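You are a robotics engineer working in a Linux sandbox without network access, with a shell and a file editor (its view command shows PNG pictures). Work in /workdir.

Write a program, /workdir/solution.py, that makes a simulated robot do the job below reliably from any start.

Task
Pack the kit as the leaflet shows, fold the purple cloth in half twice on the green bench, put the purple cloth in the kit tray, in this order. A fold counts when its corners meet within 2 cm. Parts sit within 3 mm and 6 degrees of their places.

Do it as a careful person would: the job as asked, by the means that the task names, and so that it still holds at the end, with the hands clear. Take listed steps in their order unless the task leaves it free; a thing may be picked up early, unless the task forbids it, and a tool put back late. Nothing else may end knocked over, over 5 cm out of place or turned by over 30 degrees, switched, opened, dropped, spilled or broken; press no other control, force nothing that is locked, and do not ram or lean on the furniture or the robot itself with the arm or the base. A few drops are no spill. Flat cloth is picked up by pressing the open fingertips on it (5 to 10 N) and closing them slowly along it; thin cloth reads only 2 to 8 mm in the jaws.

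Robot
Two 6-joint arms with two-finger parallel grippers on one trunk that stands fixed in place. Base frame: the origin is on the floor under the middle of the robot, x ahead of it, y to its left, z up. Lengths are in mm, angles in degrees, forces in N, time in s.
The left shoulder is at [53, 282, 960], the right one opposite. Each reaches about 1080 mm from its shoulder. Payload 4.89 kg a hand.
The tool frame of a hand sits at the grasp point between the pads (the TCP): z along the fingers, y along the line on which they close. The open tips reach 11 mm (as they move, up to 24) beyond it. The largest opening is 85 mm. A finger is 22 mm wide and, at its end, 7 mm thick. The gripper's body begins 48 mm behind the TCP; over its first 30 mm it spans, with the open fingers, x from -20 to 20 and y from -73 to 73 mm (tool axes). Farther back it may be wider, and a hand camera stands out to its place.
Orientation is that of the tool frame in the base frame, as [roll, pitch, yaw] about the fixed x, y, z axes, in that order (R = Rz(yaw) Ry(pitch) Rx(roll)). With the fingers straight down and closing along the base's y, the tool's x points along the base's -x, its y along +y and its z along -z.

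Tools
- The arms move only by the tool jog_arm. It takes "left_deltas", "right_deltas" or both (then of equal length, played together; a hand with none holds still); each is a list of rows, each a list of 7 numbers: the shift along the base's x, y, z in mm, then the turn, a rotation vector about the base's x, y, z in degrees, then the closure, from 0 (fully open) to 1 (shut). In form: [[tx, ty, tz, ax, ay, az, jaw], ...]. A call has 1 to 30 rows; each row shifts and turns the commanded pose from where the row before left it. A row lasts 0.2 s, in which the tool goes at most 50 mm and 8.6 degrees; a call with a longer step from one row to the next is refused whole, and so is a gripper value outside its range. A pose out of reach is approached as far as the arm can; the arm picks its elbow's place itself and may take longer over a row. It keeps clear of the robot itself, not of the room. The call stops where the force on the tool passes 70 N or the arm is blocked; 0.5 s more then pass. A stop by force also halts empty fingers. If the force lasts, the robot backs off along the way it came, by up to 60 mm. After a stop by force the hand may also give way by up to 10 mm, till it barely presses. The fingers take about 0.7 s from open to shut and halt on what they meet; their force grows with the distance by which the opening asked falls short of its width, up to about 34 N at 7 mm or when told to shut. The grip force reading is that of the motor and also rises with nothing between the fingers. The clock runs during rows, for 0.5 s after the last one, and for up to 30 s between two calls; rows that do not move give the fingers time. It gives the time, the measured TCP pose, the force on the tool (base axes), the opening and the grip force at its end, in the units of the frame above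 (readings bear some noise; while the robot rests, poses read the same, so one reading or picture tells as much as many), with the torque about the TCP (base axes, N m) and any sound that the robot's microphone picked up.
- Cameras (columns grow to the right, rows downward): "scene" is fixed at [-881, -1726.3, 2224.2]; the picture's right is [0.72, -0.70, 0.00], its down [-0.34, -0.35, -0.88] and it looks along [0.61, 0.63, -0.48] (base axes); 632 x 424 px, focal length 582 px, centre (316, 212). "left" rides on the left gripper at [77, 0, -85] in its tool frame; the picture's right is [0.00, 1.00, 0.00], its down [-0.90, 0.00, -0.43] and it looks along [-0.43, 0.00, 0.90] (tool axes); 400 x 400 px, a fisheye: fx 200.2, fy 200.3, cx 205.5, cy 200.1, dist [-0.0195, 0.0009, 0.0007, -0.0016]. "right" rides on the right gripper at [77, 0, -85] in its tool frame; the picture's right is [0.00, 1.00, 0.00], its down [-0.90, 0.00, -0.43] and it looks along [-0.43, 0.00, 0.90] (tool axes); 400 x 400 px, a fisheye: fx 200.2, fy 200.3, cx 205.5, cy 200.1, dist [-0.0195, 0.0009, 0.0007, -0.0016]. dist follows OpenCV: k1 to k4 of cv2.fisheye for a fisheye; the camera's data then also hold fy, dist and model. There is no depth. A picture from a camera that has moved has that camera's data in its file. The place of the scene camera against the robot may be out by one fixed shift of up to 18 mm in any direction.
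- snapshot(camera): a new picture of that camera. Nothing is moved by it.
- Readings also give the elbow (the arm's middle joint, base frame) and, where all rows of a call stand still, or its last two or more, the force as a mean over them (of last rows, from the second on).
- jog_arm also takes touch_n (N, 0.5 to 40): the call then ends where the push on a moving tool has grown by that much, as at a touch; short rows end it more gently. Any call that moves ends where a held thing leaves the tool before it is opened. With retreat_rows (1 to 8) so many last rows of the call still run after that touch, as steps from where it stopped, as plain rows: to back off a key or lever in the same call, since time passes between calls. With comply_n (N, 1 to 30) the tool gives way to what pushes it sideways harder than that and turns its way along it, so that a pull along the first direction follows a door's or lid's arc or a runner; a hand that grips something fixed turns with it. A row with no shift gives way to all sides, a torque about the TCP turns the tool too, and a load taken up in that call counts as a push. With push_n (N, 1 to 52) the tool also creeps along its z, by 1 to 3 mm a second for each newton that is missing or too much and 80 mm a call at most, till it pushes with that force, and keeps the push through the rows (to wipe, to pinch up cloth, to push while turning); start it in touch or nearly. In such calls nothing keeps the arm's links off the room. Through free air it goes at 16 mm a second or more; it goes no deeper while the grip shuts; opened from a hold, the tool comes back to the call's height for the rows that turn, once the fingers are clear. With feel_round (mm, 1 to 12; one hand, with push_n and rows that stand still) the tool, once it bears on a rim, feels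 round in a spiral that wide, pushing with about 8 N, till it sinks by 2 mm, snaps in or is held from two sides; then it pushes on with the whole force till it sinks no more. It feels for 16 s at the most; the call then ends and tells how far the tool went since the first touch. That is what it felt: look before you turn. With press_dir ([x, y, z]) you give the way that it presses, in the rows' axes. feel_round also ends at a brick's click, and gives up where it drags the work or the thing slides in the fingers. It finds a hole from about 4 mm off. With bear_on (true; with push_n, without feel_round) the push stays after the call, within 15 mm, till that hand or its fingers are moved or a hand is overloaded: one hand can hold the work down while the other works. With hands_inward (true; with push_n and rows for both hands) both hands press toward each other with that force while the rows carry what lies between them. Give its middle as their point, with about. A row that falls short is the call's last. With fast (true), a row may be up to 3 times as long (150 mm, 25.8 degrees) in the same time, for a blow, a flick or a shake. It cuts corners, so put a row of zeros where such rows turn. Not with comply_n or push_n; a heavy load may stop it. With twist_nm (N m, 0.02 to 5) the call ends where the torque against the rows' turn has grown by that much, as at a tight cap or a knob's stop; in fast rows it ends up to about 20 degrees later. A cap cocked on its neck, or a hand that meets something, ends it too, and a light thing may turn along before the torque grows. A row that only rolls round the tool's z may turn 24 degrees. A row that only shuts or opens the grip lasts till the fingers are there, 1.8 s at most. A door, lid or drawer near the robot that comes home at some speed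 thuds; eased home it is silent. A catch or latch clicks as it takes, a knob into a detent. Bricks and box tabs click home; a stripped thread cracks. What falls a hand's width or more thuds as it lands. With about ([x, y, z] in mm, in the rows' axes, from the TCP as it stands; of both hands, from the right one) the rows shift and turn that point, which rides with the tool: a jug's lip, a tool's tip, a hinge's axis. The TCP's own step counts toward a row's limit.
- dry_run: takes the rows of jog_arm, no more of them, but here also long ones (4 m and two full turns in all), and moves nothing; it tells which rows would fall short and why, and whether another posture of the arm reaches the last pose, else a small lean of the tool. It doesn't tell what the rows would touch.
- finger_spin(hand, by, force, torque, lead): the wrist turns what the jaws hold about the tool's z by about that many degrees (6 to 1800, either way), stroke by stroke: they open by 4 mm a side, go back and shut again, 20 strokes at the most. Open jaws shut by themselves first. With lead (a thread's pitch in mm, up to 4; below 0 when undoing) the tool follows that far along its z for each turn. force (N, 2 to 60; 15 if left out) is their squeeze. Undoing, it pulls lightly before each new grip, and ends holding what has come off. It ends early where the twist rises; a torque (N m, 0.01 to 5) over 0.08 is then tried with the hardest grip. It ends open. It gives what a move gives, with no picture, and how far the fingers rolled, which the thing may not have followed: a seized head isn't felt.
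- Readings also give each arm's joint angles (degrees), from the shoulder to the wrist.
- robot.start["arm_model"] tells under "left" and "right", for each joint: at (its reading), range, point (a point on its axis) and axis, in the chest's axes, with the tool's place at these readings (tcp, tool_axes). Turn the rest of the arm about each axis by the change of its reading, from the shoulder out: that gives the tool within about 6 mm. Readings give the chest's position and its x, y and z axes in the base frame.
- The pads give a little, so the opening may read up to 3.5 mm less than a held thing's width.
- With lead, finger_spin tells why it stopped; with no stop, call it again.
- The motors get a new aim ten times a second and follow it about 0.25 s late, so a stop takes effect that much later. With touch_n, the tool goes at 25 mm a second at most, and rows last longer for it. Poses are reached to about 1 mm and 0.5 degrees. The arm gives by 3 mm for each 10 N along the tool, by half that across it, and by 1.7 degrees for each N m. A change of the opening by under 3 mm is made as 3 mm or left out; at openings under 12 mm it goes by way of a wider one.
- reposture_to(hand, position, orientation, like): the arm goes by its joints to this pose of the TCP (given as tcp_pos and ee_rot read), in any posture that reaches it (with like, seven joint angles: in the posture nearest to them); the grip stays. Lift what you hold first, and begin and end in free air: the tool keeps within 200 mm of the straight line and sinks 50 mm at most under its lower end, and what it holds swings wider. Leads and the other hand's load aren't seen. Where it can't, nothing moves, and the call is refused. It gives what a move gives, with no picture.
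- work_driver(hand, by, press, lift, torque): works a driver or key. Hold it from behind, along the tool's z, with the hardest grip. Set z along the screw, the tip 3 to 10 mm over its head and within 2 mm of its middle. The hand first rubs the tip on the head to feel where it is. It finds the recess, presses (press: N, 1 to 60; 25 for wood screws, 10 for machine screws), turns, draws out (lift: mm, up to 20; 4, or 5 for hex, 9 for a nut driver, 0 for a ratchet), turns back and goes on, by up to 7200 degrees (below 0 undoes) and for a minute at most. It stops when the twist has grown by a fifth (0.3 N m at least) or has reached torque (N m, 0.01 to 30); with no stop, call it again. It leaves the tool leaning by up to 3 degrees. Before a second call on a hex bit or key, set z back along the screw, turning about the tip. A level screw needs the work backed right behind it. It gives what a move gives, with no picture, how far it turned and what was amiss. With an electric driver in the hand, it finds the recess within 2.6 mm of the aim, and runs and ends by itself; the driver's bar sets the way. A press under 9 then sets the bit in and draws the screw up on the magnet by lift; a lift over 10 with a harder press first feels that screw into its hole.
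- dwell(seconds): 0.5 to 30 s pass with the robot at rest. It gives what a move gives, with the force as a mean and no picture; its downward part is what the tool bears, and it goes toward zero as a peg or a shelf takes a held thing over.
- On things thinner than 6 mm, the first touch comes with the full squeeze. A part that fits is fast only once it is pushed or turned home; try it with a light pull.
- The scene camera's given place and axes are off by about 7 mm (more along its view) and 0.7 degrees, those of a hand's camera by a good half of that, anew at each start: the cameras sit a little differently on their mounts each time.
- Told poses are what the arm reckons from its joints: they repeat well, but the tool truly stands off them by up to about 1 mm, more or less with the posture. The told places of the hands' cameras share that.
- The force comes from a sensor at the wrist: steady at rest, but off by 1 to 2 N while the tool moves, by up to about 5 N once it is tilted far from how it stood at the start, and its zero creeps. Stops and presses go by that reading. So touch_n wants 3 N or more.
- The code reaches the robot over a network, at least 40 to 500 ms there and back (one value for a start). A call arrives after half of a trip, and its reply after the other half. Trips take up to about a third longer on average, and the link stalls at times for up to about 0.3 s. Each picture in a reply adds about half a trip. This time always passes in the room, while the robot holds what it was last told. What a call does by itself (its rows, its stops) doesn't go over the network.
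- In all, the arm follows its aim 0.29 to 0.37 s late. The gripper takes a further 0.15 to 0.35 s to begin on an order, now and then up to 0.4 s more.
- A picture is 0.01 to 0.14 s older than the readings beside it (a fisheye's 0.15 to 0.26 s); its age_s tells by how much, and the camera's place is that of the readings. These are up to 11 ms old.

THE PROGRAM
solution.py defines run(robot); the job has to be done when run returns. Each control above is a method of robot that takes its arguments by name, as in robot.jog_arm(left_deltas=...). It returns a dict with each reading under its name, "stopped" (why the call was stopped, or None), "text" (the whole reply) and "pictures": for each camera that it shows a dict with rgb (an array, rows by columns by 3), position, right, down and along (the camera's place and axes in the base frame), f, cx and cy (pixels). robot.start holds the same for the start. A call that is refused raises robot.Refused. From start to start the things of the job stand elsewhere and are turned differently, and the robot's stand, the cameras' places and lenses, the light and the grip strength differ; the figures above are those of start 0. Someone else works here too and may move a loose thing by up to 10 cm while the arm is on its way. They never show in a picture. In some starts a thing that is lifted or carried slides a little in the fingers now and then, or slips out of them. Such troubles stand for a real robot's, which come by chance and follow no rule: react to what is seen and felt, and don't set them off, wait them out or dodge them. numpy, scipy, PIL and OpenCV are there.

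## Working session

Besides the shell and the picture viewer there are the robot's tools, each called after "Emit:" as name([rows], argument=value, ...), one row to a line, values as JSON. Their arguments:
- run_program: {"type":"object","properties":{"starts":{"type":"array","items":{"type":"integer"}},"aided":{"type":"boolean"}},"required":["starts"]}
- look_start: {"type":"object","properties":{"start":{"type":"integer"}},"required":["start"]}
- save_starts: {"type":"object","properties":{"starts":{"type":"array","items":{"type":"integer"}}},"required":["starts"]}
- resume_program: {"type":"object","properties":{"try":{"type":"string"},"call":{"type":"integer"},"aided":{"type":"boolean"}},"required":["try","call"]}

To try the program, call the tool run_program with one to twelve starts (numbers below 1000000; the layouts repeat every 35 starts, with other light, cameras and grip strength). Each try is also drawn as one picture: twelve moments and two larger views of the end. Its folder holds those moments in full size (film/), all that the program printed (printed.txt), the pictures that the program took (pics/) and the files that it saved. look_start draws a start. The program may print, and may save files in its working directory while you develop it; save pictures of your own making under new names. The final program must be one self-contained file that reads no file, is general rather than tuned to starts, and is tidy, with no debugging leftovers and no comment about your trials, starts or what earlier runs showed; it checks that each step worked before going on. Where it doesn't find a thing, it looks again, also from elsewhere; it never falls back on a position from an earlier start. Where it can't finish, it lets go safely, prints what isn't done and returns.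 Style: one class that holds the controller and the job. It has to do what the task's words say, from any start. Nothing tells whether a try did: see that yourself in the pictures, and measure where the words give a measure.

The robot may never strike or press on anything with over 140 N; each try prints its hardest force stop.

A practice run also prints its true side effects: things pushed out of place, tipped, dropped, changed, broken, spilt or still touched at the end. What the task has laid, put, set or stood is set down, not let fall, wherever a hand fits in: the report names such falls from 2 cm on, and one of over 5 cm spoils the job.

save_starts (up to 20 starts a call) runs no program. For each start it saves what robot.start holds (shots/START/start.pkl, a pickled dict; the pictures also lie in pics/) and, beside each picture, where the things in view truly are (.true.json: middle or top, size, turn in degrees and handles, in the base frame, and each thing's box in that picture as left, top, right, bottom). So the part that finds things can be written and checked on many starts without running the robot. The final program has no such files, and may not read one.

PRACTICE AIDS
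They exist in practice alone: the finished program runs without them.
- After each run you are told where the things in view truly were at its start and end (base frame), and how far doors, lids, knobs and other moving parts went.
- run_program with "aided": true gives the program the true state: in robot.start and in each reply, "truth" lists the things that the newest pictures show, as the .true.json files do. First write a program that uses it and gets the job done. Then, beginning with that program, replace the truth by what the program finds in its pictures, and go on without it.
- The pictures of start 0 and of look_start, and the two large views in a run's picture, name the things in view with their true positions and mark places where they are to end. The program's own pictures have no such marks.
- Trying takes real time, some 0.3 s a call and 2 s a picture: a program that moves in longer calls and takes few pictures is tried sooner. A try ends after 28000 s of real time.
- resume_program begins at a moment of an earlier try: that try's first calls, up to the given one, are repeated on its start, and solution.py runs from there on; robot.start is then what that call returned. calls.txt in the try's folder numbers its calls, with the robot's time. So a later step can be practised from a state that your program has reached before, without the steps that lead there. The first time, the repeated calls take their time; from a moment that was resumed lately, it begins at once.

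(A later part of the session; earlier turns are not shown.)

Emit:
run_program(starts=[36,47,66,54,39,46,50,53,55,58,64,67], aided=true)

```text
start 36: the program ran to its end; ended at 865 s after 458 calls; force stops 0; side effects: none; picture: runs/058_start36/film.png
truly, at the start (base frame, mm): kit tray middle [843.0, 102.0, 769.0], turned -89.0 degrees; short black spool middle [767.0, -217.0, 766.0], turned 97.0 degrees; short red spool middle [715.0, -76.0, 766.0], turned 35.0 degrees; short teal spool middle [851.0, -225.0, 766.0], turned 170.0 degrees; short purple spool middle [852.0, -59.0, 766.0], turned -93.0 degrees; short white spool middle [896.0, -139.0, 766.0], turned 13.0 degrees; yellow bead tube middle [943.0, -86.0, 768.0], turned 76.0 degrees; pink bead tube middle [680.0, -253.0, 768.0], turned -59.0 degrees; blue bead tube middle [693.0, -130.0, 768.0], turned -16.0 degrees; orange bead tube middle [941.0, -188.0, 768.0], turned -2.0 degrees; green bead tube middle [706.0, -196.0, 768.0], turned -98.0 degrees; purple cloth middle [845.0, 407.0, 741.0], its own corners [[691.0, 527.0, 741.0], [721.0, 269.0, 742.0], [984.0, 294.0, 741.0], [955.0, 551.0, 741.0]], 100% lying open; green bench top [925.0, 310.0, 740.0], turned -90.0 degrees; kit tray top [784.0, 101.0, 745.0], turned -89.0 degrees
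truly, at the end (base frame, mm): kit tray middle [843.0, 104.0, 769.0], turned -89.0 degrees; short black spool middle [953.0, 190.0, 790.0], turned 52.0 degrees; short red spool middle [954.0, 148.0, 790.0], turned 18.0 degrees; short teal spool middle [954.0, 106.0, 790.0], turned 170.0 degrees; short purple spool middle [955.0, 64.0, 790.0], turned -63.0 degrees; short white spool middle [956.0, 22.0, 790.0], turned 62.0 degrees; yellow bead tube middle [892.0, 189.0, 773.0], turned 77.0 degrees; pink bead tube middle [892.0, 147.0, 773.0], turned -53.0 degrees; blue bead tube middle [892.0, 104.0, 773.0], turned -31.0 degrees; orange bead tube middle [893.0, 62.0, 773.0], turned 7.0 degrees; green bead tube middle [894.0, 20.0, 773.0], turned -90.0 degrees; purple cloth middle [786.0, 112.0, 750.0], its own corners [[720.0, 160.0, 746.0], [727.0, 148.0, 747.0], [728.0, 152.0, 747.0], [717.0, 152.0, 746.0]], 26% lying open; green bench top [925.0, 310.0, 740.0], turned -90.0 degrees; kit tray top [784.0, 103.0, 745.0], turned -89.0 degrees; class kit leaflet middle [1103.0, -50.0, 873.0], turned -90.0 degrees
s0s1 #101 down [0, 0, 30] [ 0.5 -1.6] s2s3s4t0 #214 down [0, -1, 16] [ 1.3 -1.1] t1 #241 down [0, 0, 22] [1.9 1.4]  #242 felt [0, 1, 4] t2t3t4f2 11 f3 14 The kit is packed, and the folded cloth lies in the tray.

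start 47: the program ran to its end; ended at 732 s after 437 calls; force stops 0; side effects: none; picture: runs/058_start47/film.png
truly, at the start (base frame, mm): kit tray middle [835.0, 112.0, 769.0], turned -92.0 degrees; short black spool middle [750.0, -233.0, 766.0], turned 18.0 degrees; short red spool middle [928.0, -169.0, 766.0], turned -122.0 degrees; short teal spool middle [708.0, -45.0, 766.0], turned 86.0 degrees; short purple spool middle [872.0, -255.0, 766.0], turned -27.0 degrees; short white spool middle [798.0, -87.0, 766.0], turned -110.0 degrees; yellow bead tube middle [697.0, -111.0, 768.0], turned -39.0 degrees; pink bead tube middle [820.0, -145.0, 768.0], turned -135.0 degrees; blue bead tube middle [691.0, -239.0, 768.0], turned 149.0 degrees; orange bead tube middle [956.0, -106.0, 768.0], turned -80.0 degrees; green bead tube middle [748.0, -137.0, 768.0], turned 0.0 degrees; purple cloth middle [848.0, 364.0, 741.0], its own corners [[701.0, 492.0, 741.0], [717.0, 233.0, 741.0], [981.0, 244.0, 741.0], [965.0, 502.0, 741.0]], 100% lying open; green bench top [925.0, 310.0, 740.0], turned -90.0 degrees; kit tray top [776.0, 114.0, 745.0], turned -92.0 degrees
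truly, at the end (base frame, mm): kit tray middle [835.0, 113.0, 769.0], turned -93.0 degrees; short black spool middle [950.0, 193.0, 790.0], turned -51.0 degrees; short red spool middle [948.0, 151.0, 790.0], turned -132.0 degrees; short teal spool middle [946.0, 109.0, 790.0], turned 82.0 degrees; short purple spool middle [945.0, 67.0, 790.0], turned -22.0 degrees; short white spool middle [943.0, 25.0, 790.0], turned -154.0 degrees; yellow bead tube middle [889.0, 196.0, 773.0], turned -24.0 degrees; pink bead tube middle [887.0, 154.0, 773.0], turned -134.0 degrees; blue bead tube middle [885.0, 112.0, 773.0], turned 153.0 degrees; orange bead tube middle [883.0, 70.0, 773.0], turned -75.0 degrees; green bead tube middle [881.0, 28.0, 773.0], turned 9.0 degrees; purple cloth middle [779.0, 122.0, 749.0], its own corners [[718.0, 183.0, 746.0], [722.0, 163.0, 747.0], [730.0, 174.0, 751.0], [706.0, 167.0, 746.0]], 27% lying open; green bench top [925.0, 310.0, 740.0], turned -90.0 degrees; kit tray top [776.0, 116.0, 745.0], turned -93.0 degrees; class kit leaflet middle [1103.0, -38.0, 873.0], turned -90.0 degrees
s0s1s2s3s4t0 #184 down [0, 0, 18] [ 1.6 -0.3] t1 #210 down [-1, 0, 17] [-0.3  0.2] t2t3 #262 down [0, -1, 17] [ 0.5 -1. ] t4f2 28 f3 25 The kit is packed, and the folded cloth lies in the tray.

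start 66: the program ran to its end; ended at 738 s after 464 calls; force stops 0; side effects: none; picture: runs/058_start66/film.png
truly, at the start (base frame, mm): kit tray middle [815.0, 64.0, 769.0], turned 85.0 degrees; short black spool middle [781.0, -122.0, 766.0], turned 81.0 degrees; short red spool middle [871.0, -189.0, 766.0], turned -40.0 degrees; short teal spool middle [752.0, -213.0, 766.0], turned 163.0 degrees; short purple spool middle [761.0, -299.0, 766.0], turned -76.0 degrees; short white spool middle [894.0, -336.0, 766.0], turned 95.0 degrees; yellow bead tube middle [958.0, -102.0, 768.0], turned 110.0 degrees; pink bead tube middle [828.0, -313.0, 768.0], turned 161.0 degrees; blue bead tube middle [953.0, -168.0, 768.0], turned -77.0 degrees; orange bead tube middle [863.0, -132.0, 768.0], turned -77.0 degrees; green bead tube middle [726.0, -102.0, 768.0], turned -80.0 degrees; purple cloth middle [816.0, 399.0, 741.0], its own corners [[676.0, 536.0, 741.0], [677.0, 276.0, 741.0], [941.0, 271.0, 741.0], [941.0, 530.0, 741.0]], 100% lying open; green bench top [925.0, 260.0, 740.0], turned -90.0 degrees; kit tray top [874.0, 59.0, 745.0], turned 85.0 degrees
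truly, at the end (base frame, mm): kit tray middle [823.0, 42.0, 769.0], turned 85.0 degrees; short black spool middle [703.0, -31.0, 790.0], turned 80.0 degrees; short red spool middle [708.0, 10.0, 790.0], turned -30.0 degrees; short teal spool middle [711.0, 53.0, 790.0], turned 178.0 degrees; short purple spool middle [716.0, 94.0, 790.0], turned -56.0 degrees; short white spool middle [720.0, 136.0, 790.0], turned 75.0 degrees; yellow bead tube middle [764.0, -38.0, 773.0], turned 130.0 degrees; pink bead tube middle [769.0, 4.0, 773.0], turned -163.0 degrees; blue bead tube middle [774.0, 46.0, 773.0], turned -42.0 degrees; orange bead tube middle [777.0, 89.0, 773.0], turned -42.0 degrees; green bead tube middle [781.0, 130.0, 773.0], turned -46.0 degrees; purple cloth middle [885.0, 41.0, 750.0], its own corners [[828.0, 100.0, 746.0], [833.0, 90.0, 747.0], [824.0, 86.0, 747.0], [819.0, 88.0, 747.0]], 26% lying open; green bench top [925.0, 260.0, 740.0], turned -90.0 degrees; kit tray top [881.0, 36.0, 745.0], turned 85.0 degrees; class kit leaflet middle [1093.0, -144.0, 873.0], turned -88.0 degrees
s4s3s2s1 #134 down [0, 0, 31] [-0.   0.6] s0t4 #185 down [0, 0, 3] [-0.5  1.6] t3t2t1t0 #323 ridge [257, 263, 261, 247]  #344 ridge [255, 263, 262, 247] f2 11 #462 REACH f3 15 The kit is packed, and the folded cloth lies in the tray.

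start 54: the program ran to its end; ended at 754 s after 440 calls; force stops 0; side effects: none; picture: runs/058_start54/film.png
truly, at the start (base frame, mm): kit tray middle [794.0, 153.0, 769.0], turned -89.0 degrees; short black spool middle [906.0, -82.0, 766.0], turned -172.0 degrees; short red spool middle [666.0, -83.0, 766.0], turned 117.0 degrees; short teal spool middle [812.0, -11.0, 766.0], turned -9.0 degrees; short purple spool middle [735.0, -158.0, 766.0], turned 8.0 degrees; short white spool middle [835.0, -136.0, 766.0], turned 156.0 degrees; yellow bead tube middle [717.0, -101.0, 768.0], turned 90.0 degrees; pink bead tube middle [649.0, -212.0, 768.0], turned -147.0 degrees; blue bead tube middle [745.0, -23.0, 768.0], turned -159.0 degrees; orange bead tube middle [877.0, -223.0, 768.0], turned 124.0 degrees; green bead tube middle [896.0, -8.0, 768.0], turned -170.0 degrees; purple cloth middle [820.0, 468.0, 741.0], its own corners [[729.0, 640.0, 741.0], [651.0, 392.0, 741.0], [900.0, 307.0, 741.0], [979.0, 555.0, 741.0]], 100% lying open; green bench top [875.0, 360.0, 740.0], turned -90.0 degrees; kit tray top [735.0, 152.0, 745.0], turned -89.0 degrees
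truly, at the end (base frame, mm): kit tray middle [794.0, 153.0, 769.0], turned -88.0 degrees; short black spool middle [903.0, 241.0, 790.0], turned -157.0 degrees; short red spool middle [904.0, 199.0, 790.0], turned 118.0 degrees; short teal spool middle [906.0, 157.0, 790.0], turned -39.0 degrees; short purple spool middle [907.0, 115.0, 790.0], turned 24.0 degrees; short white spool middle [908.0, 73.0, 790.0], turned -176.0 degrees; yellow bead tube middle [842.0, 239.0, 773.0], turned 90.0 degrees; pink bead tube middle [842.0, 197.0, 773.0], turned -140.0 degrees; blue bead tube middle [843.0, 154.0, 773.0], turned -149.0 degrees; orange bead tube middle [845.0, 113.0, 773.0], turned 134.0 degrees; green bead tube middle [846.0, 71.0, 773.0], turned -156.0 degrees; purple cloth middle [733.0, 159.0, 750.0], its own corners [[667.0, 205.0, 746.0], [674.0, 195.0, 747.0], [673.0, 199.0, 748.0], [666.0, 204.0, 746.0]], 26% lying open; green bench top [875.0, 360.0, 740.0], turned -90.0 degrees; kit tray top [735.0, 151.0, 745.0], turned -88.0 degrees; class kit leaflet middle [1053.0, 0.0, 873.0], turned -90.0 degrees
s0s1s2s3s4t0t1 #220 down [0, 0, 5] [0.6 0.2]  #221 felt [0, 0, 4] t2t3t4 #297 down [0, 0, 3] [0.7 0.4] f2 12 f3 12 The kit is packed, and the folded cloth lies in the tray.

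start 39: the program ran to its end; ended at 668 s after 431 calls; force stops 0; side effects: none; picture: runs/058_start39/film.png
truly, at the start (base frame, mm): kit tray middle [783.0, 128.0, 769.0], turned -90.0 degrees; short black spool middle [699.0, -196.0, 766.0], turned 9.0 degrees; short red spool middle [711.0, -77.0, 766.0], turned 36.0 degrees; short teal spool middle [878.0, -116.0, 766.0], turned -152.0 degrees; short purple spool middle [820.0, -82.0, 766.0], turned 84.0 degrees; short white spool middle [697.0, -271.0, 766.0], turned -112.0 degrees; yellow bead tube middle [752.0, -218.0, 768.0], turned 126.0 degrees; pink bead tube middle [793.0, -282.0, 768.0], turned -140.0 degrees; blue bead tube middle [877.0, -241.0, 768.0], turned 27.0 degrees; orange bead tube middle [875.0, -181.0, 768.0], turned -158.0 degrees; green bead tube middle [753.0, -130.0, 768.0], turned 169.0 degrees; purple cloth middle [797.0, 443.0, 741.0], its own corners [[644.0, 565.0, 741.0], [672.0, 306.0, 741.0], [935.0, 328.0, 741.0], [908.0, 585.0, 741.0]], 100% lying open; green bench top [875.0, 310.0, 740.0], turned -90.0 degrees; kit tray top [724.0, 128.0, 745.0], turned -90.0 degrees
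truly, at the end (base frame, mm): kit tray middle [785.0, 127.0, 769.0], turned -90.0 degrees; short black spool middle [897.0, 211.0, 790.0], turned 5.0 degrees; short red spool middle [897.0, 170.0, 790.0], turned 81.0 degrees; short teal spool middle [897.0, 128.0, 790.0], turned -161.0 degrees; short purple spool middle [897.0, 86.0, 790.0], turned 109.0 degrees; short white spool middle [897.0, 44.0, 790.0], turned -92.0 degrees; yellow bead tube middle [836.0, 212.0, 773.0], turned 155.0 degrees; pink bead tube middle [835.0, 170.0, 773.0], turned -130.0 degrees; blue bead tube middle [834.0, 127.0, 773.0], turned 36.0 degrees; orange bead tube middle [834.0, 85.0, 773.0], turned -149.0 degrees; green bead tube middle [835.0, 42.0, 773.0], turned 179.0 degrees; purple cloth middle [722.0, 128.0, 749.0], its own corners [[653.0, 178.0, 746.0], [659.0, 170.0, 747.0], [662.0, 183.0, 748.0], [658.0, 174.0, 749.0]], 27% lying open; green bench top [875.0, 310.0, 740.0], turned -90.0 degrees; kit tray top [726.0, 127.0, 745.0], turned -90.0 degrees; class kit leaflet middle [1047.0, -68.0, 873.0], turned -92.0 degrees
s0s1s2s3s4t0t1 #209 down [-1, 0, 17] [-1.1  0.7] t2 #236 down [0, 0, 18] [-1.3  0.8] t3t4f2 12 f3 13 The kit is packed, and the folded cloth lies in the tray.

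start 46: the program ran to its end; ended at 703 s after 438 calls; force stops 0; side effects: none; picture: runs/058_start46/film.png
truly, at the start (base frame, mm): kit tray middle [838.0, 61.0, 769.0], turned -87.0 degrees; short black spool middle [778.0, -203.0, 766.0], turned -164.0 degrees; short red spool middle [791.0, -266.0, 766.0], turned -4.0 degrees; short teal spool middle [949.0, -198.0, 766.0], turned 108.0 degrees; short purple spool middle [712.0, -352.0, 766.0], turned 175.0 degrees; short white spool middle [720.0, -154.0, 766.0], turned -90.0 degrees; yellow bead tube middle [911.0, -271.0, 768.0], turned 3.0 degrees; pink bead tube middle [839.0, -313.0, 768.0], turned 7.0 degrees; blue bead tube middle [793.0, -130.0, 768.0], turned -155.0 degrees; orange bead tube middle [654.0, -172.0, 768.0], turned -102.0 degrees; green bead tube middle [918.0, -139.0, 768.0], turned -140.0 degrees; purple cloth middle [866.0, 339.0, 741.0], its own corners [[721.0, 471.0, 741.0], [732.0, 211.0, 741.0], [996.0, 217.0, 741.0], [986.0, 475.0, 741.0]], 100% lying open; green bench top [925.0, 260.0, 740.0], turned -90.0 degrees; kit tray top [779.0, 58.0, 745.0], turned -87.0 degrees
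truly, at the end (base frame, mm): kit tray middle [838.0, 61.0, 769.0], turned -87.0 degrees; short black spool middle [945.0, 151.0, 790.0], turned 147.0 degrees; short red spool middle [947.0, 109.0, 790.0], turned 16.0 degrees; short teal spool middle [949.0, 68.0, 790.0], turned 113.0 degrees; short purple spool middle [952.0, 25.0, 790.0], turned -175.0 degrees; short white spool middle [954.0, -17.0, 790.0], turned -134.0 degrees; yellow bead tube middle [882.0, 148.0, 773.0], turned 13.0 degrees; pink bead tube middle [885.0, 106.0, 773.0], turned 17.0 degrees; blue bead tube middle [887.0, 63.0, 773.0], turned -144.0 degrees; orange bead tube middle [890.0, 22.0, 773.0], turned -92.0 degrees; green bead tube middle [891.0, -21.0, 773.0], turned -124.0 degrees; purple cloth middle [773.0, 65.0, 753.0], its own corners [[704.0, 113.0, 752.0], [710.0, 109.0, 755.0], [716.0, 120.0, 757.0], [715.0, 110.0, 759.0]], 25% lying open; green bench top [925.0, 260.0, 740.0], turned -90.0 degrees; kit tray top [779.0, 58.0, 745.0], turned -87.0 degrees; class kit leaflet middle [1103.0, -100.0, 873.0], turned -90.0 degrees
s0s1s2s3s4t0t1t2t3t4f2 9 f3 15 The kit is packed, and the folded cloth lies in the tray.

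start 50: the program ran to its end; ended at 679 s after 418 calls; force stops 0; side effects: none; picture: runs/058_start50/film.png
truly, at the start (base frame, mm): kit tray middle [786.0, 93.0, 769.0], turned -96.0 degrees; short black spool middle [821.0, -85.0, 766.0], turned -88.0 degrees; short red spool middle [838.0, -143.0, 766.0], turned -128.0 degrees; short teal spool middle [864.0, -218.0, 766.0], turned -126.0 degrees; short purple spool middle [752.0, -92.0, 766.0], turned 22.0 degrees; short white spool middle [763.0, -200.0, 766.0], turned -75.0 degrees; yellow bead tube middle [888.0, -75.0, 768.0], turned -151.0 degrees; pink bead tube middle [704.0, -178.0, 768.0], turned 28.0 degrees; blue bead tube middle [669.0, -292.0, 768.0], turned 60.0 degrees; orange bead tube middle [683.0, -82.0, 768.0], turned 161.0 degrees; green bead tube middle [795.0, -254.0, 768.0], turned 145.0 degrees; purple cloth middle [808.0, 392.0, 741.0], its own corners [[674.0, 534.0, 741.0], [666.0, 274.0, 741.0], [929.0, 259.0, 741.0], [938.0, 517.0, 741.0]], 100% lying open; green bench top [875.0, 310.0, 740.0], turned -90.0 degrees; kit tray top [727.0, 99.0, 745.0], turned -96.0 degrees
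truly, at the end (base frame, mm): kit tray middle [789.0, 93.0, 769.0], turned -96.0 degrees; short black spool middle [908.0, 166.0, 790.0], turned -133.0 degrees; short red spool middle [904.0, 125.0, 790.0], turned -159.0 degrees; short teal spool middle [900.0, 83.0, 790.0], turned -95.0 degrees; short purple spool middle [897.0, 41.0, 790.0], turned 3.0 degrees; short white spool middle [893.0, -1.0, 790.0], turned -116.0 degrees; yellow bead tube middle [848.0, 173.0, 773.0], turned -148.0 degrees; pink bead tube middle [842.0, 131.0, 773.0], turned 32.0 degrees; blue bead tube middle [839.0, 88.0, 773.0], turned 65.0 degrees; orange bead tube middle [836.0, 47.0, 773.0], turned 166.0 degrees; green bead tube middle [830.0, 5.0, 773.0], turned 150.0 degrees; purple cloth middle [732.0, 104.0, 752.0], its own corners [[671.0, 172.0, 747.0], [677.0, 160.0, 747.0], [680.0, 156.0, 748.0], [674.0, 152.0, 749.0]], 26% lying open; green bench top [875.0, 310.0, 740.0], turned -90.0 degrees; kit tray top [730.0, 99.0, 745.0], turned -96.0 degrees; class kit leaflet middle [1053.0, -50.0, 873.0], turned -90.0 degrees
s0s1s2s3s4t0 #184 down [0, 0, 18] [-0.6 -0. ] t1 #210 down [0, 1, 18] [-1.3  0.7] t2t3t4f2 10 f3 20 The kit is packed, and the folded cloth lies in the tray.

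start 53: the program ran to its end; ended at 749 s after 442 calls; force stops 0; side effects: none; picture: runs/058_start53/film.png
truly, at the start (base frame, mm): kit tray middle [831.0, 72.0, 769.0], turned -92.0 degrees; short black spool middle [753.0, -153.0, 766.0], turned 83.0 degrees; short red spool middle [824.0, -260.0, 766.0], turned -49.0 degrees; short teal spool middle [967.0, -129.0, 766.0], turned -103.0 degrees; short purple spool middle [758.0, -330.0, 766.0], turned 88.0 degrees; short white spool middle [887.0, -107.0, 766.0], turned 129.0 degrees; yellow bead tube middle [826.0, -86.0, 768.0], turned 55.0 degrees; pink bead tube middle [806.0, -182.0, 768.0], turned 30.0 degrees; blue bead tube middle [906.0, -215.0, 768.0], turned 3.0 degrees; orange bead tube middle [713.0, -207.0, 768.0], turned -128.0 degrees; green bead tube middle [737.0, -90.0, 768.0], turned 14.0 degrees; purple cloth middle [872.0, 364.0, 741.0], its own corners [[756.0, 520.0, 741.0], [717.0, 264.0, 741.0], [976.0, 219.0, 741.0], [1016.0, 474.0, 741.0]], 100% lying open; green bench top [925.0, 260.0, 740.0], turned -90.0 degrees; kit tray top [772.0, 74.0, 745.0], turned -92.0 degrees
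truly, at the end (base frame, mm): kit tray middle [831.0, 73.0, 769.0], turned -92.0 degrees; short black spool middle [945.0, 153.0, 790.0], turned 68.0 degrees; short red spool middle [945.0, 111.0, 790.0], turned -49.0 degrees; short teal spool middle [943.0, 69.0, 790.0], turned -98.0 degrees; short purple spool middle [941.0, 27.0, 790.0], turned 97.0 degrees; short white spool middle [941.0, -15.0, 790.0], turned 114.0 degrees; yellow bead tube middle [885.0, 155.0, 773.0], turned 65.0 degrees; pink bead tube middle [883.0, 113.0, 773.0], turned 35.0 degrees; blue bead tube middle [881.0, 72.0, 773.0], turned 8.0 degrees; orange bead tube middle [879.0, 29.0, 773.0], turned -123.0 degrees; green bead tube middle [878.0, -12.0, 773.0], turned 24.0 degrees; purple cloth middle [774.0, 82.0, 750.0], its own corners [[711.0, 139.0, 746.0], [715.0, 130.0, 747.0], [711.0, 134.0, 748.0], [708.0, 131.0, 748.0]], 26% lying open; green bench top [925.0, 260.0, 740.0], turned -90.0 degrees; kit tray top [772.0, 74.0, 745.0], turned -92.0 degrees; class kit leaflet middle [1103.0, -100.0, 873.0], turned -90.0 degrees
s0s1s2s3s4t0 #199 down [0, 0, 18] [-0.7 -0.1] t1t2t3t4f2 9 f3 10 The kit is packed, and the folded cloth lies in the tray.

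start 55: the program ran to its end; ended at 622 s after 419 calls; force stops 0; side effects: none; picture: runs/058_start55/film.png
truly, at the start (base frame, mm): kit tray middle [825.0, 70.0, 769.0], turned -91.0 degrees; short black spool middle [710.0, -315.0, 766.0], turned 35.0 degrees; short red spool middle [814.0, -112.0, 766.0], turned -44.0 degrees; short teal spool middle [678.0, -157.0, 766.0], turned -165.0 degrees; short purple spool middle [779.0, -211.0, 766.0], turned -49.0 degrees; short white spool middle [872.0, -230.0, 766.0], turned -119.0 degrees; yellow bead tube middle [887.0, -120.0, 768.0], turned -57.0 degrees; pink bead tube middle [744.0, -129.0, 768.0], turned -166.0 degrees; blue bead tube middle [943.0, -235.0, 768.0], turned 140.0 degrees; orange bead tube middle [767.0, -354.0, 768.0], turned 151.0 degrees; green bead tube middle [953.0, -111.0, 768.0], turned 50.0 degrees; purple cloth middle [847.0, 385.0, 741.0], its own corners [[736.0, 545.0, 741.0], [689.0, 289.0, 741.0], [947.0, 236.0, 741.0], [995.0, 491.0, 741.0]], 100% lying open; green bench top [925.0, 260.0, 740.0], turned -90.0 degrees; kit tray top [766.0, 71.0, 745.0], turned -91.0 degrees
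truly, at the end (base frame, mm): kit tray middle [825.0, 70.0, 769.0], turned -91.0 degrees; short black spool middle [937.0, 153.0, 790.0], turned 30.0 degrees; short red spool middle [937.0, 111.0, 790.0], turned -54.0 degrees; short teal spool middle [936.0, 69.0, 790.0], turned -155.0 degrees; short purple spool middle [936.0, 27.0, 790.0], turned -33.0 degrees; short white spool middle [935.0, -15.0, 790.0], turned -99.0 degrees; yellow bead tube middle [875.0, 154.0, 773.0], turned -47.0 degrees; pink bead tube middle [875.0, 111.0, 773.0], turned -156.0 degrees; blue bead tube middle [875.0, 69.0, 773.0], turned 144.0 degrees; orange bead tube middle [874.0, 28.0, 773.0], turned 161.0 degrees; green bead tube middle [874.0, -15.0, 773.0], turned 59.0 degrees; purple cloth middle [770.0, 78.0, 750.0], its own corners [[702.0, 128.0, 746.0], [706.0, 118.0, 747.0], [709.0, 118.0, 749.0], [702.0, 117.0, 750.0]], 27% lying open; green bench top [925.0, 260.0, 740.0], turned -90.0 degrees; kit tray top [766.0, 71.0, 745.0], turned -91.0 degrees; class kit leaflet middle [1103.0, -100.0, 873.0], turned -90.0 degrees
s0s1s2s3s4t0t1t2t3t4f2 9 f3 13 The kit is packed, and the folded cloth lies in the tray.

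start 58: the program ran to its end; ended at 654 s after 431 calls; force stops 0; side effects: none; picture: runs/058_start58/film.png
truly, at the start (base frame, mm): kit tray middle [814.0, 53.0, 769.0], turned -90.0 degrees; short black spool middle [701.0, -335.0, 766.0], turned -35.0 degrees; short red spool middle [785.0, -269.0, 766.0], turned -151.0 degrees; short teal spool middle [716.0, -141.0, 766.0], turned -68.0 degrees; short purple spool middle [850.0, -191.0, 766.0], turned -36.0 degrees; short white spool middle [860.0, -127.0, 766.0], turned 101.0 degrees; yellow bead tube middle [958.0, -217.0, 768.0], turned -173.0 degrees; pink bead tube middle [901.0, -285.0, 768.0], turned 70.0 degrees; blue bead tube middle [770.0, -105.0, 768.0], turned 23.0 degrees; orange bead tube middle [944.0, -339.0, 768.0], turned 136.0 degrees; green bead tube middle [706.0, -90.0, 768.0], turned -84.0 degrees; purple cloth middle [803.0, 316.0, 741.0], its own corners [[657.0, 446.0, 741.0], [671.0, 187.0, 741.0], [934.0, 195.0, 741.0], [922.0, 452.0, 741.0]], 100% lying open; green bench top [925.0, 260.0, 740.0], turned -90.0 degrees; kit tray top [755.0, 53.0, 745.0], turned -90.0 degrees
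truly, at the end (base frame, mm): kit tray middle [812.0, 54.0, 769.0], turned -90.0 degrees; short black spool middle [925.0, 138.0, 790.0], turned -50.0 degrees; short red spool middle [924.0, 96.0, 790.0], turned -142.0 degrees; short teal spool middle [924.0, 54.0, 790.0], turned -93.0 degrees; short purple spool middle [924.0, 12.0, 790.0], turned -16.0 degrees; short white spool middle [924.0, -30.0, 790.0], turned 122.0 degrees; yellow bead tube middle [862.0, 139.0, 773.0], turned -163.0 degrees; pink bead tube middle [862.0, 96.0, 773.0], turned 100.0 degrees; blue bead tube middle [862.0, 54.0, 773.0], turned 18.0 degrees; orange bead tube middle [862.0, 11.0, 773.0], turned 147.0 degrees; green bead tube middle [862.0, -30.0, 773.0], turned -99.0 degrees; purple cloth middle [755.0, 56.0, 749.0], its own corners [[692.0, 111.0, 746.0], [697.0, 101.0, 747.0], [695.0, 108.0, 748.0], [687.0, 102.0, 748.0]], 27% lying open; green bench top [925.0, 260.0, 740.0], turned -90.0 degrees; kit tray top [753.0, 54.0, 745.0], turned -90.0 degrees; class kit leaflet middle [1091.0, -87.0, 873.0], turned -89.0 degrees
s0s1s2s3s4t0t1t2t3t4f2 10 f3 11 The kit is packed, and the folded cloth lies in the tray.

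start 64: the program ran to its end; ended at 670 s after 422 calls; force stops 0; side effects: none; picture: runs/058_start64/film.png
truly, at the start (base frame, mm): kit tray middle [770.0, 111.0, 769.0], turned -92.0 degrees; short black spool middle [719.0, -98.0, 766.0], turned -37.0 degrees; short red spool middle [699.0, -186.0, 766.0], turned 27.0 degrees; short teal spool middle [637.0, -81.0, 766.0], turned 15.0 degrees; short purple spool middle [780.0, -286.0, 766.0], turned -22.0 degrees; short white spool middle [709.0, -256.0, 766.0], turned 154.0 degrees; yellow bead tube middle [645.0, -226.0, 768.0], turned -74.0 degrees; pink bead tube middle [822.0, -73.0, 768.0], turned -133.0 degrees; blue bead tube middle [910.0, -203.0, 768.0], turned 53.0 degrees; orange bead tube middle [810.0, -205.0, 768.0], turned 30.0 degrees; green bead tube middle [908.0, -96.0, 768.0], turned 78.0 degrees; purple cloth middle [800.0, 409.0, 741.0], its own corners [[654.0, 539.0, 741.0], [668.0, 280.0, 741.0], [931.0, 287.0, 741.0], [919.0, 547.0, 741.0]], 100% lying open; green bench top [875.0, 310.0, 740.0], turned -90.0 degrees; kit tray top [711.0, 112.0, 745.0], turned -92.0 degrees
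truly, at the end (base frame, mm): kit tray middle [766.0, 112.0, 769.0], turned -92.0 degrees; short black spool middle [881.0, 191.0, 790.0], turned -51.0 degrees; short red spool middle [879.0, 150.0, 790.0], turned 37.0 degrees; short teal spool middle [878.0, 108.0, 790.0], turned 35.0 degrees; short purple spool middle [876.0, 66.0, 790.0], turned -2.0 degrees; short white spool middle [875.0, 24.0, 790.0], turned 164.0 degrees; yellow bead tube middle [818.0, 195.0, 773.0], turned -65.0 degrees; pink bead tube middle [817.0, 152.0, 773.0], turned -128.0 degrees; blue bead tube middle [816.0, 110.0, 773.0], turned 58.0 degrees; orange bead tube middle [815.0, 69.0, 773.0], turned 35.0 degrees; green bead tube middle [813.0, 26.0, 773.0], turned 87.0 degrees; purple cloth middle [709.0, 119.0, 750.0], its own corners [[649.0, 177.0, 746.0], [654.0, 165.0, 747.0], [656.0, 166.0, 748.0], [644.0, 168.0, 747.0]], 26% lying open; green bench top [875.0, 310.0, 740.0], turned -90.0 degrees; kit tray top [707.0, 114.0, 745.0], turned -92.0 degrees; class kit leaflet middle [1052.0, -48.0, 873.0], turned -90.0 degrees
s0s1s2s3s4t0t1t2t3 #262 down [1, 0, 17] [ 1.8 -1.1] t4f2 10 f3 13 The kit is packed, and the folded cloth lies in the tray.

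start 67: the program ran to its end; ended at 772 s after 423 calls; force stops 0; side effects: none; picture: runs/058_start67/film.png
truly, at the start (base frame, mm): kit tray middle [780.0, 91.0, 769.0], turned -90.0 degrees; short black spool middle [767.0, -242.0, 766.0], turned -88.0 degrees; short red spool middle [886.0, -296.0, 766.0], turned -169.0 degrees; short teal spool middle [724.0, -71.0, 766.0], turned 136.0 degrees; short purple spool middle [844.0, -208.0, 766.0], turned 108.0 degrees; short white spool middle [870.0, -81.0, 766.0], turned 163.0 degrees; yellow bead tube middle [692.0, -179.0, 768.0], turned 132.0 degrees; pink bead tube middle [915.0, -241.0, 768.0], turned 135.0 degrees; blue bead tube middle [813.0, -114.0, 768.0], turned -16.0 degrees; orange bead tube middle [752.0, -154.0, 768.0], turned 27.0 degrees; green bead tube middle [690.0, -249.0, 768.0], turned 77.0 degrees; purple cloth middle [847.0, 419.0, 741.0], its own corners [[711.0, 559.0, 741.0], [707.0, 299.0, 741.0], [971.0, 289.0, 741.0], [975.0, 547.0, 741.0]], 100% lying open; green bench top [875.0, 310.0, 740.0], turned -90.0 degrees; kit tray top [721.0, 91.0, 745.0], turned -90.0 degrees
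truly, at the end (base frame, mm): kit tray middle [781.0, 91.0, 769.0], turned -90.0 degrees; short black spool middle [894.0, 174.0, 790.0], turned -112.0 degrees; short red spool middle [893.0, 133.0, 790.0], turned -159.0 degrees; short teal spool middle [893.0, 91.0, 790.0], turned 137.0 degrees; short purple spool middle [893.0, 49.0, 790.0], turned 129.0 degrees; short white spool middle [893.0, 7.0, 790.0], turned -141.0 degrees; yellow bead tube middle [831.0, 175.0, 773.0], turned 126.0 degrees; pink bead tube middle [832.0, 132.0, 773.0], turned 145.0 degrees; blue bead tube middle [831.0, 90.0, 773.0], turned 4.0 degrees; orange bead tube middle [831.0, 49.0, 773.0], turned 37.0 degrees; green bead tube middle [831.0, 7.0, 773.0], turned 87.0 degrees; purple cloth middle [723.0, 93.0, 749.0], its own corners [[658.0, 147.0, 746.0], [662.0, 139.0, 747.0], [664.0, 140.0, 749.0], [660.0, 138.0, 750.0]], 27% lying open; green bench top [875.0, 310.0, 740.0], turned -90.0 degrees; kit tray top [722.0, 91.0, 745.0], turned -90.0 degrees; class kit leaflet middle [1053.0, -50.0, 873.0], turned -90.0 degrees
s0s1s2s3s4t0t1t2t3t4f2 8 f3 10 The kit is packed, and the folded cloth lies in the tray.
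```

```bash
cd /workdir && ls && ls src tools && wc -l src/*.py && cat build.sh
```

```text
__pycache__
build.sh
dev
mk.sh
pics
runs
shots
solution.py
src
start0
tmp
tools
src:
dbg.py
p0_head.py
p1_move.py
p2_see.py
p3_plan.py
p4_survey.py
p5_kit.py
p6_cloth_see.py
p7_cloth.py
p9_run.py
x1.py

tools:
ba.py
geo.py
kin.py
lg.py
mont.py
off.py
off2.py
plan_test.py
q.py
tab.py
tg.py
tr.py
va.py
vb.py
vw.py
vw2.py
vw3.py
vw4.py
vw5.py
vw6.py
   79 src/dbg.py
  139 src/p0_head.py
   92 src/p1_move.py
  135 src/p2_see.py
   67 src/p3_plan.py
  255 src/p4_survey.py
  159 src/p5_kit.py
  100 src/p6_cloth_see.py
  339 src/p7_cloth.py
   28 src/p9_run.py
   67 src/x1.py
 1460 total
#!/bin/bash
cd /workdir; cat src/p[0-9]*.py > solution.py; for f in "$@"; do cat $f >> solution.py; done; python -m py_compile solution.py && wc -l solution.py
```

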